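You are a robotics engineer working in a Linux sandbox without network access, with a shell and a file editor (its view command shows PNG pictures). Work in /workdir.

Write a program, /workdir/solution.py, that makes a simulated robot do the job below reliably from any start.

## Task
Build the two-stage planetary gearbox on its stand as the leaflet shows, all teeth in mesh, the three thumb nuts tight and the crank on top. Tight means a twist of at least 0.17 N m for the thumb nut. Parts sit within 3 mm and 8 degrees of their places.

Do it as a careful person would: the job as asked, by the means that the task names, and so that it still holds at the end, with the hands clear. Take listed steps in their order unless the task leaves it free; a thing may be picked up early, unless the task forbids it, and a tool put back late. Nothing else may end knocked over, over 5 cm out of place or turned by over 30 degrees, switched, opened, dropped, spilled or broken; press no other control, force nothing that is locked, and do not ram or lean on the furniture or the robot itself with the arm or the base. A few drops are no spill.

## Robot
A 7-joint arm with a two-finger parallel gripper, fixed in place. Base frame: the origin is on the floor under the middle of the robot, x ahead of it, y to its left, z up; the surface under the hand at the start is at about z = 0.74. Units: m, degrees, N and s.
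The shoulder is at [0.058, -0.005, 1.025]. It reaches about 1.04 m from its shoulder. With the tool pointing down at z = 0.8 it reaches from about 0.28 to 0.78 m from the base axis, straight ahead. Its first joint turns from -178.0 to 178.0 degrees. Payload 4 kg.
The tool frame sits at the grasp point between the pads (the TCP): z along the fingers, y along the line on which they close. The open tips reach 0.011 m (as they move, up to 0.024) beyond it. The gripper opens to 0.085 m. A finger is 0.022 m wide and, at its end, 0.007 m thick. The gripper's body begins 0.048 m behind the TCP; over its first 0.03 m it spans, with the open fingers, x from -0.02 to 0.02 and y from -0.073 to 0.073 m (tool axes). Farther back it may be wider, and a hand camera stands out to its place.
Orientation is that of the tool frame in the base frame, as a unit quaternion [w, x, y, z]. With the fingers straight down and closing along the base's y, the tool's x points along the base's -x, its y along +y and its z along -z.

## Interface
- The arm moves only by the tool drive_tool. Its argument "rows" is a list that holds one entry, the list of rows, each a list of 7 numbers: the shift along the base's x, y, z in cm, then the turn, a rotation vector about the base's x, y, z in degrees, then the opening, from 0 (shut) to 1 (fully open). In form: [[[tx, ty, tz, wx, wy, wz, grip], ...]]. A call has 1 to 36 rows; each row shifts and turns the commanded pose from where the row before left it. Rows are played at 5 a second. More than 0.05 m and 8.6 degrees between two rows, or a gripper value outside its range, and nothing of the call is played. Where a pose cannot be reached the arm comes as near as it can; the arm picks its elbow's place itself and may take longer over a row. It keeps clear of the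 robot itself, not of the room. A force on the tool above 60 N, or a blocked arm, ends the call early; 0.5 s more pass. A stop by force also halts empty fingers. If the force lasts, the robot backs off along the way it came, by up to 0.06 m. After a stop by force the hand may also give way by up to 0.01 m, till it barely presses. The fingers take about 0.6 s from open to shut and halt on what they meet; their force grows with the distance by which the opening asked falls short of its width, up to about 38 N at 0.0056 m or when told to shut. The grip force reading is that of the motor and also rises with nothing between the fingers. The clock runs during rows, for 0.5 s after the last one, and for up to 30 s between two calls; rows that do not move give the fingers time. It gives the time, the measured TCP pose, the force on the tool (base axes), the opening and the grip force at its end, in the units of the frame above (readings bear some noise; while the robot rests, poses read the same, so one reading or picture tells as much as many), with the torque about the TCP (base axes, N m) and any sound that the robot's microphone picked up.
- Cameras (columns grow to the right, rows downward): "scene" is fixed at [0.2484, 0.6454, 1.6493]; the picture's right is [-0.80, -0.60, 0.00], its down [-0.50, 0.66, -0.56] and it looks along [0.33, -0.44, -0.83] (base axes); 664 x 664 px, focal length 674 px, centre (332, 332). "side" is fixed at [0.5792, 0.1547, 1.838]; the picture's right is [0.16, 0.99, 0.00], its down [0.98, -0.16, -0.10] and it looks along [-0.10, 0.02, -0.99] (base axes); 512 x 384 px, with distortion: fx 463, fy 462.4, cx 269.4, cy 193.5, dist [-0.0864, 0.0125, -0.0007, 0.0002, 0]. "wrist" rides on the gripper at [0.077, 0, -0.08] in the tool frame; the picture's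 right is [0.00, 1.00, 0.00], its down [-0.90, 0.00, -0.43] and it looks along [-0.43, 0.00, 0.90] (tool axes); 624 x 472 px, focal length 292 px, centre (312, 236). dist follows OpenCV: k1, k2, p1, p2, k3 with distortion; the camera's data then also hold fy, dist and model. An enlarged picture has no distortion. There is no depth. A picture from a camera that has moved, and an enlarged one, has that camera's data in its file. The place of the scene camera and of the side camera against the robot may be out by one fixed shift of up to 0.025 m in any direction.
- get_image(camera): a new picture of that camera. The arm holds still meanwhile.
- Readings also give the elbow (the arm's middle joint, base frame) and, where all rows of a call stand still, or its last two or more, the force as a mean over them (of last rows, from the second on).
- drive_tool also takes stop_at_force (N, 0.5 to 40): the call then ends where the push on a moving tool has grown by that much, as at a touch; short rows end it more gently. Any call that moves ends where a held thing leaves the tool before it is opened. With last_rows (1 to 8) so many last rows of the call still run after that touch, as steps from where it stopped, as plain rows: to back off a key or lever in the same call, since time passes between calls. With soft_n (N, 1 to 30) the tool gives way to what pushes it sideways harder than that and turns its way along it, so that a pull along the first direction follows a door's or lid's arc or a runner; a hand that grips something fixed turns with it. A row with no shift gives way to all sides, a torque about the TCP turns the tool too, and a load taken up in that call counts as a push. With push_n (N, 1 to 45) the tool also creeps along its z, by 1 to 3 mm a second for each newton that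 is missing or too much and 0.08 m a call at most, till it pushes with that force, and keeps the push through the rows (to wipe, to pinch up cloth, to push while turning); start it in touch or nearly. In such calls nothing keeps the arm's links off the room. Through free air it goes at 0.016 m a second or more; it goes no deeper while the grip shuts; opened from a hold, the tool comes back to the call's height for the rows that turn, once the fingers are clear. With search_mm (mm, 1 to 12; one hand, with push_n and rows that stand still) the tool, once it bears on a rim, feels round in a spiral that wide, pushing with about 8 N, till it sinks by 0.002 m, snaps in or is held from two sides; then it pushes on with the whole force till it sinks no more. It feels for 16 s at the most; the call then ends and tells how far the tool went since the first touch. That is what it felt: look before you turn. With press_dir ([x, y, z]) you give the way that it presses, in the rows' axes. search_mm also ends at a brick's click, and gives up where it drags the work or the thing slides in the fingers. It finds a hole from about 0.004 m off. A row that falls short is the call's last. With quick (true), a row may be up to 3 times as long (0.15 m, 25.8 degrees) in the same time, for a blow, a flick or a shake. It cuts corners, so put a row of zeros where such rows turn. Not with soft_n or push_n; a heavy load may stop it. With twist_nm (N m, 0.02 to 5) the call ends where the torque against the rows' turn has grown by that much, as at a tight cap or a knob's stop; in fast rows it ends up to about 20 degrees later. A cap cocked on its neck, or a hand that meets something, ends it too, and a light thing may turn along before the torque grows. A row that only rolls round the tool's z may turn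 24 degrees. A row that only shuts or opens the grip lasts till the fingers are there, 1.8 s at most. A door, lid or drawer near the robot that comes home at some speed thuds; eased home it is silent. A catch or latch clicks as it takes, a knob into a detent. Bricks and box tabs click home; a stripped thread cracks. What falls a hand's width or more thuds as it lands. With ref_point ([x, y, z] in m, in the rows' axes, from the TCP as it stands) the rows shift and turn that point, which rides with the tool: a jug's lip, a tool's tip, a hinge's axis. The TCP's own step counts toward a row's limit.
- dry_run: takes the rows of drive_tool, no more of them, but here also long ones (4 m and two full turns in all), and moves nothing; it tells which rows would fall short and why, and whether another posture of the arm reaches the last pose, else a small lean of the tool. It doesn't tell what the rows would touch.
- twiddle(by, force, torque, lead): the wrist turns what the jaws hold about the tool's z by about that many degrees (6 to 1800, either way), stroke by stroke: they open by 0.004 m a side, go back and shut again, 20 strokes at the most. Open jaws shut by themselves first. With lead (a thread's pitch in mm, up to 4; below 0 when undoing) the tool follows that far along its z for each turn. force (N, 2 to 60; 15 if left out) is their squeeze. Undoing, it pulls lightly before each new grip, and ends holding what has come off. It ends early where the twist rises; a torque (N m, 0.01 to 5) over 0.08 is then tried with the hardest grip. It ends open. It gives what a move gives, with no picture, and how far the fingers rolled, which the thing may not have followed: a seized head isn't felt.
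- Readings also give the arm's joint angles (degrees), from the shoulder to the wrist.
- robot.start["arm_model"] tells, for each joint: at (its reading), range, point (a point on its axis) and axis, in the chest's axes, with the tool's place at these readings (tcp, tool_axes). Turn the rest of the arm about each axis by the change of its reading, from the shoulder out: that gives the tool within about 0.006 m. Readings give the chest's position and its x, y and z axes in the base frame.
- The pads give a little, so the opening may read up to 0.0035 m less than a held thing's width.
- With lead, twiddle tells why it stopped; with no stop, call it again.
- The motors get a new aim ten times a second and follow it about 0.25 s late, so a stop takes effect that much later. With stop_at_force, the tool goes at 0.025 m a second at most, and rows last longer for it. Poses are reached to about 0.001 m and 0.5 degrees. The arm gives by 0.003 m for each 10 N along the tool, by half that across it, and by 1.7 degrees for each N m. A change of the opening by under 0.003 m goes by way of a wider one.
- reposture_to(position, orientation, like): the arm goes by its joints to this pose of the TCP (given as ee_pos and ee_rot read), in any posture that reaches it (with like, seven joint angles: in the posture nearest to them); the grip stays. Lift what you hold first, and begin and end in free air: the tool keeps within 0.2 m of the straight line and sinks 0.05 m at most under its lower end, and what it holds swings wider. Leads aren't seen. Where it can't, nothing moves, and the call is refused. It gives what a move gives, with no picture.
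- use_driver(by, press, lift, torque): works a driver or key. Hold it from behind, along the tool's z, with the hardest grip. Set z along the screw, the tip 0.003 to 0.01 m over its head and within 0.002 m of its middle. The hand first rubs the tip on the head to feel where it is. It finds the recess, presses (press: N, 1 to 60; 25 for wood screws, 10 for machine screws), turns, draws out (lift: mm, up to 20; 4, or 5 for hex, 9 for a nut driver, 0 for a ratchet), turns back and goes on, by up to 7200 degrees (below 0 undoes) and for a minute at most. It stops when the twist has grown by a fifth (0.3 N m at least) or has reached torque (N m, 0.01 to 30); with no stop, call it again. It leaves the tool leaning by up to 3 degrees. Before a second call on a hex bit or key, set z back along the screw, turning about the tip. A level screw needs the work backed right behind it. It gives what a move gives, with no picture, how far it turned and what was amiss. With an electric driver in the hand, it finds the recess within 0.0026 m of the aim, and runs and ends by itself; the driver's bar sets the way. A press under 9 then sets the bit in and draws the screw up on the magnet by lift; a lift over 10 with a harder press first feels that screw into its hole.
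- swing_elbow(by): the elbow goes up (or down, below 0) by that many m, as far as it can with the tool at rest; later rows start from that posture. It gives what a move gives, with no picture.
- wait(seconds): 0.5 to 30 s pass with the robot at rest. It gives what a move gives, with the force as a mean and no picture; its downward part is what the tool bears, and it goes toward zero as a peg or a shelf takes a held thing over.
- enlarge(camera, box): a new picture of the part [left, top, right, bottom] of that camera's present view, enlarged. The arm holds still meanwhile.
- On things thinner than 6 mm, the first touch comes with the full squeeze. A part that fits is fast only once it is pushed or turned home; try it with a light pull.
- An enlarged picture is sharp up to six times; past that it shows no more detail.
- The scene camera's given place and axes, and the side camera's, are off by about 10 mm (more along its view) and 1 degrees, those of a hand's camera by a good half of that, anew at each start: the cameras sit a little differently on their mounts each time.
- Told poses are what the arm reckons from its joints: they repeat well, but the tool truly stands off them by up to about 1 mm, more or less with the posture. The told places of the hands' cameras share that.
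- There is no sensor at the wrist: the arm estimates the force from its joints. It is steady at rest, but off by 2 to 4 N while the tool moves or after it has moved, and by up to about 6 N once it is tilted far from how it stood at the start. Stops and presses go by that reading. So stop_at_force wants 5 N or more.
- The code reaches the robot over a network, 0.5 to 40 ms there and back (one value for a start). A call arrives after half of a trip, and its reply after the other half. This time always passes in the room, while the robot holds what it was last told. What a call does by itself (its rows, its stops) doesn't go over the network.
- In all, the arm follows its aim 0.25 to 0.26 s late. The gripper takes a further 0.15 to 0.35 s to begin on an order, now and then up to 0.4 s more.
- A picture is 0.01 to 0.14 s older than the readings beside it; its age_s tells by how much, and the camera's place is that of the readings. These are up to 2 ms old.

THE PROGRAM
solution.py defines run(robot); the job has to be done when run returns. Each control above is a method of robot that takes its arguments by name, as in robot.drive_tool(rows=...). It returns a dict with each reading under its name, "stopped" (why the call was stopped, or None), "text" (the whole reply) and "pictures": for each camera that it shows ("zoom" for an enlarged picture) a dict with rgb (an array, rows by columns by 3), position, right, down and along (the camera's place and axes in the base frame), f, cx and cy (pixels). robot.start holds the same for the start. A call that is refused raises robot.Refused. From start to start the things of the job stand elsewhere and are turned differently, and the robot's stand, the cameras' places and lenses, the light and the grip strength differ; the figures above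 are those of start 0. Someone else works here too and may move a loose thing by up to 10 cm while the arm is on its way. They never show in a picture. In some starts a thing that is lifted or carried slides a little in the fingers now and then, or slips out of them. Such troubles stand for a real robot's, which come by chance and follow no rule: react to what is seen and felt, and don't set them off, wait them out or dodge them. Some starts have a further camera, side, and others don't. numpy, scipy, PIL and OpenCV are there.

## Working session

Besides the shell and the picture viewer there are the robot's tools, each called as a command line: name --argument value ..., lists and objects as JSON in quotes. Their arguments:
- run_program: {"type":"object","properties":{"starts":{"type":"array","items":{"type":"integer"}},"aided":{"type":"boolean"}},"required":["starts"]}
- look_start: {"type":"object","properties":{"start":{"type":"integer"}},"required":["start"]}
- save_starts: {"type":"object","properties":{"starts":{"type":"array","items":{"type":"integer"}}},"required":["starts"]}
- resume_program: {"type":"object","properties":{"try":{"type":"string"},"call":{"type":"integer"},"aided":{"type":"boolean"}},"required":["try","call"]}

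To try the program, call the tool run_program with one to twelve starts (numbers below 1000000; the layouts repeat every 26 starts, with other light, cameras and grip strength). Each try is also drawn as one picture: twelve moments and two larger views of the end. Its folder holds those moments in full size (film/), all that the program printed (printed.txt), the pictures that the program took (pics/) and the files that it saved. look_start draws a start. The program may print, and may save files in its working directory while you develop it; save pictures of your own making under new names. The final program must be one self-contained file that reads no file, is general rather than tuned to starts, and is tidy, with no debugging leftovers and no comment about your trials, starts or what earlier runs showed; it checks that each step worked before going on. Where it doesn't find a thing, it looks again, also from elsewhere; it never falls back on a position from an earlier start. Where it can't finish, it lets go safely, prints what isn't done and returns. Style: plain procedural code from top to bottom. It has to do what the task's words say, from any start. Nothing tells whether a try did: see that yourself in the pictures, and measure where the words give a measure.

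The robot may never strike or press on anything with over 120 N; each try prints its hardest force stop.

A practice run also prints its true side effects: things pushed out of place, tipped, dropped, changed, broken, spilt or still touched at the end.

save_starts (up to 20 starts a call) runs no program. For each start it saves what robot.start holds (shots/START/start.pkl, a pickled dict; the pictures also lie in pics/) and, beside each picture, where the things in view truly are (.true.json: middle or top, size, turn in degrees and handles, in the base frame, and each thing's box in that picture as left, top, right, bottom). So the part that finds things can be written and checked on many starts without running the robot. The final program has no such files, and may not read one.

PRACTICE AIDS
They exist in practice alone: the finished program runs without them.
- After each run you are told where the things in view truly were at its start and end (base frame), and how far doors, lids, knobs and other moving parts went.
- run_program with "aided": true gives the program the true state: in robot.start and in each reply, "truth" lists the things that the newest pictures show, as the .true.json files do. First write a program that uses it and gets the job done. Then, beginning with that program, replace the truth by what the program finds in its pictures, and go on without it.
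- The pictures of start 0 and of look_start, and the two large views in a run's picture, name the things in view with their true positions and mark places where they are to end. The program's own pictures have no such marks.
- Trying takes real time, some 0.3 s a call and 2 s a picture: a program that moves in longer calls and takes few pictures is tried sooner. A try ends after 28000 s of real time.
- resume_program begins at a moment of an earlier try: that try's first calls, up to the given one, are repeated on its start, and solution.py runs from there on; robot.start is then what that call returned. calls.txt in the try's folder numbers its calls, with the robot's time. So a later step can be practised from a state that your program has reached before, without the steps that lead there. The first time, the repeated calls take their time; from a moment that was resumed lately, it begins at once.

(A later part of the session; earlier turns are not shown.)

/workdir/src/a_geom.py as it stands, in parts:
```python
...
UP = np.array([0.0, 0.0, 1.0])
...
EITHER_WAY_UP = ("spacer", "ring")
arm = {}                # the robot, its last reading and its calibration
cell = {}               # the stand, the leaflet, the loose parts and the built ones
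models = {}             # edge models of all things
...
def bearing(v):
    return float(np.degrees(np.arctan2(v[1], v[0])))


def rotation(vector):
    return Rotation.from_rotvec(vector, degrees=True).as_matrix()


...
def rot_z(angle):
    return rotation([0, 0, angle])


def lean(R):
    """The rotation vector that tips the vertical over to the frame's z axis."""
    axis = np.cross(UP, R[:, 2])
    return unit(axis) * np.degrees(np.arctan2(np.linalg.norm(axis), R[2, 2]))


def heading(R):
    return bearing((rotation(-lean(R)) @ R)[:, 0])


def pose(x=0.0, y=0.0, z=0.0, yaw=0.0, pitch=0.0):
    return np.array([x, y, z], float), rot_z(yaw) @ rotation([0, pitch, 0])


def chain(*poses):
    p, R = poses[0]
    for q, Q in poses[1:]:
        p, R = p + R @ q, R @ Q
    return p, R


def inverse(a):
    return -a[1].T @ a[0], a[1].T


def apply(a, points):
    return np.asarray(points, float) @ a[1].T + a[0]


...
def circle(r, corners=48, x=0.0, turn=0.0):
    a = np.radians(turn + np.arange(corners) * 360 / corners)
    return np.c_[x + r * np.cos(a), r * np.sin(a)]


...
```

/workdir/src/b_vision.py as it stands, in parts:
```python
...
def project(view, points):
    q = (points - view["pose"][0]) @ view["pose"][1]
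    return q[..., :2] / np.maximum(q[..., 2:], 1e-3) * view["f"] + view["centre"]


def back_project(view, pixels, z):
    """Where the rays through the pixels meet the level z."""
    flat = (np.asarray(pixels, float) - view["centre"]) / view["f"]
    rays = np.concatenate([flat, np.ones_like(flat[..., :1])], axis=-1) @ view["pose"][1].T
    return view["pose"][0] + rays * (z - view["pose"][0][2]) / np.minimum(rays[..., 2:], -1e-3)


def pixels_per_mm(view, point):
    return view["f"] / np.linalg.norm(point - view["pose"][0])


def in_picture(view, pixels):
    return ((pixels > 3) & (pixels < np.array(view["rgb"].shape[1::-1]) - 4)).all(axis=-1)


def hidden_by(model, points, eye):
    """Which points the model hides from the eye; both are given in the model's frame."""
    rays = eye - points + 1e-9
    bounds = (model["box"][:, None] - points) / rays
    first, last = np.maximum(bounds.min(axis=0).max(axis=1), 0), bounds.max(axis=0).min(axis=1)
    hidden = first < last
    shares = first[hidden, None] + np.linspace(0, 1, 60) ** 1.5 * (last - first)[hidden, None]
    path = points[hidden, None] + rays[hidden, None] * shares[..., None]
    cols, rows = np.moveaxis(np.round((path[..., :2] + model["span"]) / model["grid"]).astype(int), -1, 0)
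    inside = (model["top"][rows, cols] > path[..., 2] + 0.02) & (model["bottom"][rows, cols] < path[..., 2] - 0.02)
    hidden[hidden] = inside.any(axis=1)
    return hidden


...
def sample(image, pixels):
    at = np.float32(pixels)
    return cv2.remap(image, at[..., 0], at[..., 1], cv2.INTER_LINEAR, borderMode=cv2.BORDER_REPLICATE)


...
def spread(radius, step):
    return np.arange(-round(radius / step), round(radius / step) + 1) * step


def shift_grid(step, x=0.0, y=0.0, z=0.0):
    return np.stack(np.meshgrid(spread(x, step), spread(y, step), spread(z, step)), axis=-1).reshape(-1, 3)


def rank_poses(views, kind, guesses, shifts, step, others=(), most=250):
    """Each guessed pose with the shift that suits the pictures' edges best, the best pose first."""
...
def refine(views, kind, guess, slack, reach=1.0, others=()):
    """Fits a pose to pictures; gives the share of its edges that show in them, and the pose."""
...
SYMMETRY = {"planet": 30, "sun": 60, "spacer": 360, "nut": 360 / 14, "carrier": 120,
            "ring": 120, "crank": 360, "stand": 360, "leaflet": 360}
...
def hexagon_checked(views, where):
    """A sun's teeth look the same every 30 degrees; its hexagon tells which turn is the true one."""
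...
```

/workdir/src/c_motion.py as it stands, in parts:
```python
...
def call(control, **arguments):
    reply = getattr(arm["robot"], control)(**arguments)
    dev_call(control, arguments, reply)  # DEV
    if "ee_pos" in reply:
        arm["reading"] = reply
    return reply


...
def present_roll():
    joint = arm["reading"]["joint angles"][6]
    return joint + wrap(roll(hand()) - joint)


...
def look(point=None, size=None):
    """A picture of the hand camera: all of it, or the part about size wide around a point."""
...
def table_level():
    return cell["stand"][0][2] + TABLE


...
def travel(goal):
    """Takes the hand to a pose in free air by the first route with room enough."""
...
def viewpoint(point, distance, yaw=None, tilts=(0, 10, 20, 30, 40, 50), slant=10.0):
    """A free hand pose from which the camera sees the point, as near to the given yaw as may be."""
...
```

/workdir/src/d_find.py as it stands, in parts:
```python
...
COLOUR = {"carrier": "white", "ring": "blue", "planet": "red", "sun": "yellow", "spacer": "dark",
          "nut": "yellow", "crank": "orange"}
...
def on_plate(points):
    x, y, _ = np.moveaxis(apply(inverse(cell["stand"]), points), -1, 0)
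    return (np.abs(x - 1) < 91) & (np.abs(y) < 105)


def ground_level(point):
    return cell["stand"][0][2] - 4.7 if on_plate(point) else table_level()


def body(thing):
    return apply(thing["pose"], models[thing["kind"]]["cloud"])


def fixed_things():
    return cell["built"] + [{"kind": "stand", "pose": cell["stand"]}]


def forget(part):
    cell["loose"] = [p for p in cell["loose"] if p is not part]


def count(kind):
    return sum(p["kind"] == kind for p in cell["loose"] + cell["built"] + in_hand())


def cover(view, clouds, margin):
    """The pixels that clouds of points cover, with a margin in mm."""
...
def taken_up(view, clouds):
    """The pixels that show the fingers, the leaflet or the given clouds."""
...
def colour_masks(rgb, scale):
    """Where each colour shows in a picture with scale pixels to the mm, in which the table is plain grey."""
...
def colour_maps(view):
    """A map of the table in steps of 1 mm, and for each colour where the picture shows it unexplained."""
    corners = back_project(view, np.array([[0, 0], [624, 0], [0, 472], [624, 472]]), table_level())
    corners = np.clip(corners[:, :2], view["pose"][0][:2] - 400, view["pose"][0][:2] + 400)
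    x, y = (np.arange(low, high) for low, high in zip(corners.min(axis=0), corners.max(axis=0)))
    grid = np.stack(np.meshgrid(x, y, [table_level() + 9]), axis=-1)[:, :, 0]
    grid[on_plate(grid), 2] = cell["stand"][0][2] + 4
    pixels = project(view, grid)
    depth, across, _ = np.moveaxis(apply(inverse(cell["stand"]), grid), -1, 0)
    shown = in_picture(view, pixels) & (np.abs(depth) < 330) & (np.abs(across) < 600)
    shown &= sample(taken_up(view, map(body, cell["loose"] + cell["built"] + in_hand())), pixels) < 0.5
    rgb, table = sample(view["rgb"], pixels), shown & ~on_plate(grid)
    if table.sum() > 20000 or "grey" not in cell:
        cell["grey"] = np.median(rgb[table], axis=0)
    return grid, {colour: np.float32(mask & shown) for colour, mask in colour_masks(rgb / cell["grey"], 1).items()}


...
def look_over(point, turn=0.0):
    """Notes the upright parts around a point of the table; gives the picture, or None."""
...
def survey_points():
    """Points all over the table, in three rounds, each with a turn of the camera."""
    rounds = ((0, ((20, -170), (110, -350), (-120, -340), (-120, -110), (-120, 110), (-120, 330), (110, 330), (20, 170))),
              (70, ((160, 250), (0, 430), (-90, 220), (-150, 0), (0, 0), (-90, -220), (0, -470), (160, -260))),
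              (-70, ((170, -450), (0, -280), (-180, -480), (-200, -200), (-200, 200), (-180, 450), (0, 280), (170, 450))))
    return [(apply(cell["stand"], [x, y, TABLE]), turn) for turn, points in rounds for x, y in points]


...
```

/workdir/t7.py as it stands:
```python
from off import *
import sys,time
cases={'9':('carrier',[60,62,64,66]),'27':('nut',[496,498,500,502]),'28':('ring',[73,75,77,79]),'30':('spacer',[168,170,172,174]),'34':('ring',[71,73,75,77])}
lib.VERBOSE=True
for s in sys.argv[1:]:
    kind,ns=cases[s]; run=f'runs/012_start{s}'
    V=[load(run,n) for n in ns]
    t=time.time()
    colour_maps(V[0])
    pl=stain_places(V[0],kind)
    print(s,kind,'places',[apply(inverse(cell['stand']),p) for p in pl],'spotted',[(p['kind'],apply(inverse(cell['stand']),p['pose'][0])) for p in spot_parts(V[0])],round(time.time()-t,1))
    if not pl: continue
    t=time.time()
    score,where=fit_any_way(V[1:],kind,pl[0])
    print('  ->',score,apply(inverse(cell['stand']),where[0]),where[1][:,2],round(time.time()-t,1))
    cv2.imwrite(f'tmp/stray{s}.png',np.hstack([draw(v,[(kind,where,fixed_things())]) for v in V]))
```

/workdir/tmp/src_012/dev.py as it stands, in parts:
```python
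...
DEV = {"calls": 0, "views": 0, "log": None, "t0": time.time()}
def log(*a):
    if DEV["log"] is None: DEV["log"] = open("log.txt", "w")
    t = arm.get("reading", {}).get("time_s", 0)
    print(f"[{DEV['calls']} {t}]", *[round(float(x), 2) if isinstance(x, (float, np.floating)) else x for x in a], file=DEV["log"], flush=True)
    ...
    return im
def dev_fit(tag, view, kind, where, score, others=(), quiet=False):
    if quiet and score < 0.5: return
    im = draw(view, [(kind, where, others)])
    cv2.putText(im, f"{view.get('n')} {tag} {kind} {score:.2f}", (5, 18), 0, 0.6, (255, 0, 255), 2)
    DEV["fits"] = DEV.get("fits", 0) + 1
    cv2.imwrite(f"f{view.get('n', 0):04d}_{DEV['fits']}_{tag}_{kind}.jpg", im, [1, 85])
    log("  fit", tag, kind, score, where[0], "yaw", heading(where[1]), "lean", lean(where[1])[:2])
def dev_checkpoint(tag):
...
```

```bash
cd /workdir && python3 - <<'E'
import re
def sub(f,a,b):
    s=open(f).read(); assert s.count(a)==1,(f,a,s.count(a)); open(f,'w').write(s.replace(a,b))
sub('src/a_geom.py','''def heading(R):
    return bearing((rotation(-lean(R)) @ R)[:, 0])
''','''def tipped(R):
    return float(np.degrees(np.arccos(np.clip(R[2, 2], -1, 1))))


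def heading(R):
    return bearing((rotation(-lean(R)) @ R)[:, 0])
''')
sub('src/b_vision.py','''def hidden_by(model, points, eye):''','''def within(model, points, depth):
    """Which points, given in the model's frame, lie at least so deep inside it."""
    cells = np.round((points[..., :2] + model["span"]) / model["grid"]).astype(int)
    cols, rows = np.moveaxis(np.clip(cells, 0, len(model["top"]) - 1), -1, 0)
    return (model["top"][rows, cols] > points[..., 2] + depth) & (model["bottom"][rows, cols] < points[..., 2] - depth)


def hidden_by(model, points, eye):''')
sub('src/b_vision.py','''    path = points[hidden, None] + rays[hidden, None] * shares[..., None]
    cols, rows = np.moveaxis(np.round((path[..., :2] + model["span"]) / model["grid"]).astype(int), -1, 0)
    inside = (model["top"][rows, cols] > path[..., 2] + 0.02) & (model["bottom"][rows, cols] < path[..., 2] - 0.02)
    hidden[hidden] = inside.any(axis=1)
''','''    hidden[hidden] = within(model, points[hidden, None] + rays[hidden, None] * shares[..., None], 0.02).any(axis=1)
''')
sub('src/c_motion.py','''    reply = getattr(arm["robot"], control)(**arguments)
''','''    try:
        reply = getattr(arm["robot"], control)(**arguments)
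    except arm["robot"].Refused as refusal:
        print("The robot refused", control, "-", refusal)
        return {"stopped": "refused"}
''')
E
cat > src/e_stray.py <<'E'


# ---------------------------------------------------------------- finding a part that has fallen

# The angles by which a part may be tipped over when it lies on level ground.
RESTS = {"planet": (0, 90, 135, 180), "sun": (0, 90, 120, 180), "spacer": (0, 90), "nut": (0, 90, 180),
         "carrier": (0, 180), "ring": (0,), "crank": (0, 90)}


def stain(view, kind):
    """Where a picture shows a kind's colour, and where a known thing of that colour is in the way."""
    colour, scale = COLOUR[kind], pixels_per_mm(view, back_project(view, [312, 236], table_level()))
    small = cv2.resize(view["rgb"], None, fx=min(1, 1.5 / scale), fy=min(1, 1.5 / scale), interpolation=cv2.INTER_AREA)
    mask = cv2.resize(np.float32(colour_masks(small / cell["grey"], min(scale, 1.5))[colour]), view["rgb"].shape[1::-1])
    clouds = [body(p) for p in cell["loose"] + cell["built"] if COLOUR[p["kind"]] == colour]
    x, y, z = models["stand"]["cloud"].T
    alike = {"blue": (z > -4) & (z < 9), "dark": (z > 9) | (np.abs(x) > 86) | (np.abs(y) > 101),
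             "white": (z > 9) | (x < -65)}
    if colour in alike:
        clouds.append(apply(cell["stand"], models["stand"]["cloud"][alike[colour]]))
    taken = taken_up(view, clouds)
    return mask * (1 - taken), taken


def stain_places(view, kind):
    """Points just above the ground behind the largest stains of a kind's colour."""
    mask, places = stain(view, kind)[0], []
    size = 0.4 * models[kind]["span"] * pixels_per_mm(view, back_project(view, [312, 236], table_level()))
    for _ in range(2):
        filled = cv2.GaussianBlur(mask, (0, 0), size, borderType=cv2.BORDER_CONSTANT)
        pixel = np.unravel_index(filled.argmax(), filled.shape)[::-1]
        place = back_project(view, pixel, cell["stand"][0][2] + 15)
        if not on_plate(place):
            place = back_project(view, pixel, table_level() + 10)
        if filled.max() > 0.12 and on_table(place):
            places.append(place)
        cv2.circle(mask, tuple(map(int, pixel)), int(4 * size), 0, -1)
    return places


def stain_middle(views, masks, kind, point):
    """The middle of the space near a point that all pictures show in the part's colour."""
    span = models[kind]["span"]
    across, heights = spread(span + 30, 3), np.arange(table_level(), table_level() + 115, 3)
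    space = np.stack(np.meshgrid(point[0] + across, point[1] + across, heights), axis=-1)
    filled = np.float32(~buried(space, 0))
    for view, mask in zip(views, masks):
        filled *= sample(mask, project(view, space).reshape(len(across), -1, 2)).reshape(filled.shape)
    middle = space[np.unravel_index(gaussian_filter(filled, span / 7, mode="constant").argmax(), filled.shape)]
    for reach in (2, 1.5, 1.2):
        weights = filled ** 2 * (np.linalg.norm(space - middle, axis=-1) < reach * span)
        middle = (space * weights[..., None]).sum(axis=(0, 1, 2)) / max(weights.sum(), 1e-30)
    return middle


def buried(points, depth):
    """Which points lie at least so deep in the table, the stand or a built part."""
    inside = points[..., 2] < table_level() - depth
    for thing in fixed_things():
        if np.linalg.norm(points.reshape(-1, 3)[0] - thing["pose"][0]) < 250:
            inside |= within(models[thing["kind"]], apply(inverse(thing["pose"]), points), depth)
    return inside


def attitudes(kind, tilts):
    """Orientations spread over all the ways in which a part may be tipped by these angles."""
    spins = [0] if kind == "spacer" else np.arange(0, {"sun": 30}.get(kind, SYMMETRY[kind]), 7.5)
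    return [rotation(rot_z(way)[:, 0] * tilt) @ rot_z(spin) for tilt in tilts for spin in spins
            for way in np.linspace(0, 360, max(1, round(24 * np.sin(np.radians(tilt)))), endpoint=False)]


def colour_fits(views, masks, kind, middles, turns):
    """For many poses, how well the part would lie in its colour and clear of other things."""
    cloud = models[kind]["cloud"] - models[kind]["middle"]
    points = middles[:, None] + cloud[np.linspace(0, len(cloud) - 1, 90).astype(int)] @ turns.transpose(0, 2, 1)
    fills = [sample(mask, project(view, points)).mean(axis=1) for view, mask in zip(views, masks)]
    return np.mean(fills, axis=0) - 2 * buried(points, 2).mean(axis=1)


def coloured_poses(views, masks, kind, middle):
    """The poses about a middle that suit the part's colour best, each improved by trial."""
    model, chance = models[kind], np.random.default_rng(0)
    turns = np.array(attitudes(kind, range(0, 91 if kind in EITHER_WAY_UP else 181, 15)))
    middles = np.tile(middle, (len(turns), 1))
    fits = colour_fits(views, masks, kind, middles, turns)
    for size in np.geomspace(model["span"] / 7, 0.7, 40):
        trials = (middles + chance.normal(0, size, middles.shape),
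                  rotation(chance.normal(0, min(2.5, 40 * size / model["span"]), middles.shape)) @ turns)
        new = colour_fits(views, masks, kind, *trials)
        better = new > fits
        middles[better], turns[better], fits[better] = trials[0][better], trials[1][better], new[better]
        best = np.argsort(-fits)[:max(250, int(0.9 * len(fits)))]
        middles, turns, fits = middles[best], turns[best], fits[best]
    return [(p - R @ model["middle"], R) for p, R in zip(middles, turns)]


def lying_poses(kind, middle):
    """The poses in which a part may lie on level ground with its middle over a point."""
    model = models[kind]
    return [(np.r_[(middle - R @ model["middle"])[:2], ground_level(middle) - (model["cloud"] @ R[2]).min()], R)
            for R in attitudes(kind, RESTS[kind])]


def fit_any_way(views, kind, point, seeds):
    """The score and the pose of a part that lies near a point in any way."""
    others, masks, fits = fixed_things(), [], []
    for view in views:
        # What is hidden may or may not have the colour.
        mask, taken = stain(view, kind)
        hidden = np.maximum(taken, cover(view, map(body, cell["built"]), 0))
        masks.append(cv2.GaussianBlur(np.maximum(mask, 0.3 * hidden + 0.05), (0, 0), 1.2 * pixels_per_mm(view, point)))
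    middle = stain_middle(views, masks, kind, point)
    guesses = list(seeds)
    for poses, shifts in ((lying_poses(kind, middle), shift_grid(1.5, 7.5, 7.5)),
                          (coloured_poses(views, masks, kind, middle), shift_grid(1.5, 3, 3, 3))):
        poses = rank_poses(views, kind, poses, shifts, 1.5, most=100)[:25]
        guesses += rank_poses(views, kind, poses, shift_grid(1, 2, 2, 2), 1, others)[:5]
    for where in guesses:
        for reach in (4, 2):
            score, where = refine(views, kind, where, (9, 9, 9, 15, 15, 15), reach, others)
        fill = colour_fits(views, masks, kind, apply(where, [models[kind]["middle"]]), where[1][None])[0]
        sunk = buried(apply(where, models[kind]["cloud"]), 2).mean()
        log("      option", score, fill, sunk, apply(inverse(cell["stand"]), where[0]), where[1][:, 2])  # DEV
        fits.append((score * min(1, 0.6 + fill) - 2 * sunk, where))
    score, where = max(fits, key=lambda fit: fit[0])
    return score, hexagon_checked(views, where) if kind == "sun" else right_way_up(kind, where)


def right_way_up(kind, where):
    """The same pose with z upward, for a part that is the same either way up."""
    if kind in EITHER_WAY_UP and where[1][2, 2] < 0:
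        return chain(where, (models[kind]["height"] * UP, rotation([180, 0, 0])))
    return where


def examine(kind, point, seeds=()):
    """Looks at a point from several sides, and notes the part that lies there if it finds one."""
    views, outward, side = [], bearing(point - arm["shoulder"]), np.copysign(1, present_roll())
    for turn, tilts in ((100, (0, 10, 20, 35)), (0, (0, 10, 20, 35)), (0, (40, 50, 30)), (-100, (0, 10, 20, 35))):
        where = viewpoint(point, 240, outward + side * turn, tilts, 22)
        if where is not None and not travel(where):
            views.append(look(point, 2 * models[kind]["span"] + 90))
    if len(views) < 2:
        return
    dev_examine(views, kind, point, seeds)  # DEV
    score, where = fit_any_way(views, kind, point, seeds)
    for view in views:  # DEV
        dev_fit("stray", view, kind, where, score, fixed_things(), silent=True)  # DEV
    log("STRAY", kind, score, apply(inverse(cell["stand"]), where[0]), "tipped", tipped(where[1]))  # DEV
    if score > 0.55:
        if tipped(where[1]) < 4 and abs(where[0][2] - ground_level(where[0])) < 2:
            where = pose(*where[0][:2], ground_level(where[0]), heading(where[1]))
        if all(np.linalg.norm(p["pose"][0] - where[0]) > 5 for p in cell["loose"] + cell["built"] if p["kind"] == kind):
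            cell["loose"].append({"kind": kind, "pose": where})


def search(kind, near, seeds):
    """Looks for a part that has fallen or been moved: first near a point, then all over the table."""
    arm["opening"] = 1.0
    wanted, tried = count(kind) + 1, []
    near = np.array([near[0], near[1], ground_level(near)])
    for point, turn in [(near, 0), (near, 100)] + survey_points():
        known = list(cell["loose"])
        view = look_over(point, turn)
        new = [p for p in cell["loose"] if p["kind"] == kind and not any(p is q for q in known)]
        for part in new:
            forget(part)
        places = [(body(p).mean(axis=0), [p["pose"]]) for p in new]
        places += [(place, []) for place in (stain_places(view, kind) if view else [])]
        for place, spotted in places + [(seed[0], []) for seed in seeds[:1] if point is near]:
            if sum(np.linalg.norm(place - p) < 25 for p in tried) < 2:
                tried.append(place)
                examine(kind, place, spotted + [seed for seed in seeds if np.linalg.norm(seed[0] - place) < 70])
                if count(kind) >= wanted:
                    return True
    return False
E
python3 - <<'E'
def sub(f,a,b):
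    s=open(f).read(); assert s.count(a)==1,(f,a,s.count(a)); open(f,'w').write(s.replace(a,b))
sub('/workdir/src/d_find.py','''def ground_level(point):''','''def on_table(points):
    x, y, _ = np.moveaxis(apply(inverse(cell["stand"]), points), -1, 0)
    return (np.abs(x) < 330) & (np.abs(y) < 600)


def ground_level(point):''')
sub('/workdir/src/d_find.py','''    depth, across, _ = np.moveaxis(apply(inverse(cell["stand"]), grid), -1, 0)
    shown = in_picture(view, pixels) & (np.abs(depth) < 330) & (np.abs(across) < 600)
''','''    shown = in_picture(view, pixels) & on_table(grid)
''')
sub('/workdir/src/dev.py','''def dev_fit(tag, view, kind, where, score, others=(), quiet=False):''','''def dev_examine(views, kind, point, seeds):
    pickle.dump({"views": [v["n"] for v in views], "kind": kind, "point": point, "seeds": list(seeds), "cell": cell}, open(f"ex{DEV['calls']:04d}.pkl", "wb"))
def dev_fit(tag, view, kind, where, score, others=(), quiet=False, silent=False):''')
sub('/workdir/src/dev.py','''    log("  fit", tag''','''    if not silent: log("  fit", tag''')
E
sed -i 's/fit_any_way(V\[1:\],kind,pl\[0\])/fit_any_way(V[1:],kind,pl[0],[])/' t7.py; python3 mk.py lib; export OMP_NUM_THREADS=1 OPENBLAS_NUM_THREADS=1; timeout 550 python3 t7.py 9 27 28 30 34 | awk '/option/{n++; if(n%10==1||n%10==6||n%10==7)print; next}{print}'
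```

```text
9 carrier places [array([ 2.71,  0.78, 15.  ]), array([103.76,  84.23, -12.9 ])] spotted [('carrier', array([ 0.39,  0.25, -4.7 ]))] 1.9
      option 0.99 0.2 0.28 [0.48 0.27 7.61] [ 0.01 -0.01 -1.  ]
      option 0.99 0.2 0.28 [0.48 0.27 7.6 ] [ 0.01 -0.01 -1.  ]
      option 0.98 0.76 0.0 [0.51 0.22 0.2 ] [0. 0. 1.]
  -> 0.982016921043396 [0.51 0.22 0.19] [0. 0. 1.] 6.5
27 nut places [array([-143.42,  -90.71,  -12.9 ])] spotted [('nut', array([-144.31,  -88.07,  -22.9 ]))] 4.8
      option 0.96 0.75 0.0 [-143.92  -88.02  -22.87] [-0.01 -0.01  1.  ]
      option 0.53 0.76 0.03 [-139.39  -91.42  -20.09] [-0.71 -0.11  0.7 ]
      option 0.52 0.72 0.07 [-149.79  -89.4   -21.08] [0.35 0.63 0.69]
  -> 0.9567099809646606 [-143.92  -88.02  -22.87] [-0.01 -0.01  1.  ] 5.5
28 ring places [array([  49.73, -236.93,  -12.9 ])] spotted [('ring', array([   4.45, -232.96,  -22.9 ]))] 1.6
      option 0.56 0.65 0.0 [   4.42 -232.94  -22.71] [ 0. -0.  1.]
      option 0.77 0.78 0.0 [   4.41 -232.96  -22.71] [-0.  0.  1.]
      option 0.56 0.66 0.0 [   4.42 -232.95  -22.67] [ 0. -0.  1.]
  -> 0.7691798806190491 [   4.41 -232.96  -22.71] [-0.  0.  1.] 6.1
30 spacer places [array([-4.96, 68.06, 15.  ]), array([-14.54, 150.13, -12.9 ])] spotted [('spacer', array([-14.91, 150.07, -22.9 ]))] 2.7
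      option 0.48 -0.09 0.26 [-21.23  64.01  12.59] [-0.85 -0.48  0.22]
      option 0.29 0.08 0.12 [-4.98 57.41 15.61] [-0.97  0.23  0.05]
      option 0.33 0.32 0.0 [-19.83  74.31  12.35] [ 0.19 -0.77  0.61]
  -> 0.30774521042281167 [-4.57 67.04 21.56] [-0.82  0.02  0.56] 3.0
34 ring places [array([  46.25, -186.51,  -12.9 ])] spotted [('ring', array([   0.91, -186.41,  -22.9 ]))] 2.0
      option 0.58 0.63 0.0 [   0.53 -186.34  -22.75] [ 0. -0.  1.]
      option 0.58 0.63 0.0 [   0.54 -186.34  -22.74] [-0. -0.  1.]
      option 0.57 0.63 0.0 [   0.54 -186.34  -22.72] [ 0. -0.  1.]
  -> 0.7870646715164185 [   0.53 -186.36  -22.82] [-0. -0.  1.] 6.5
```

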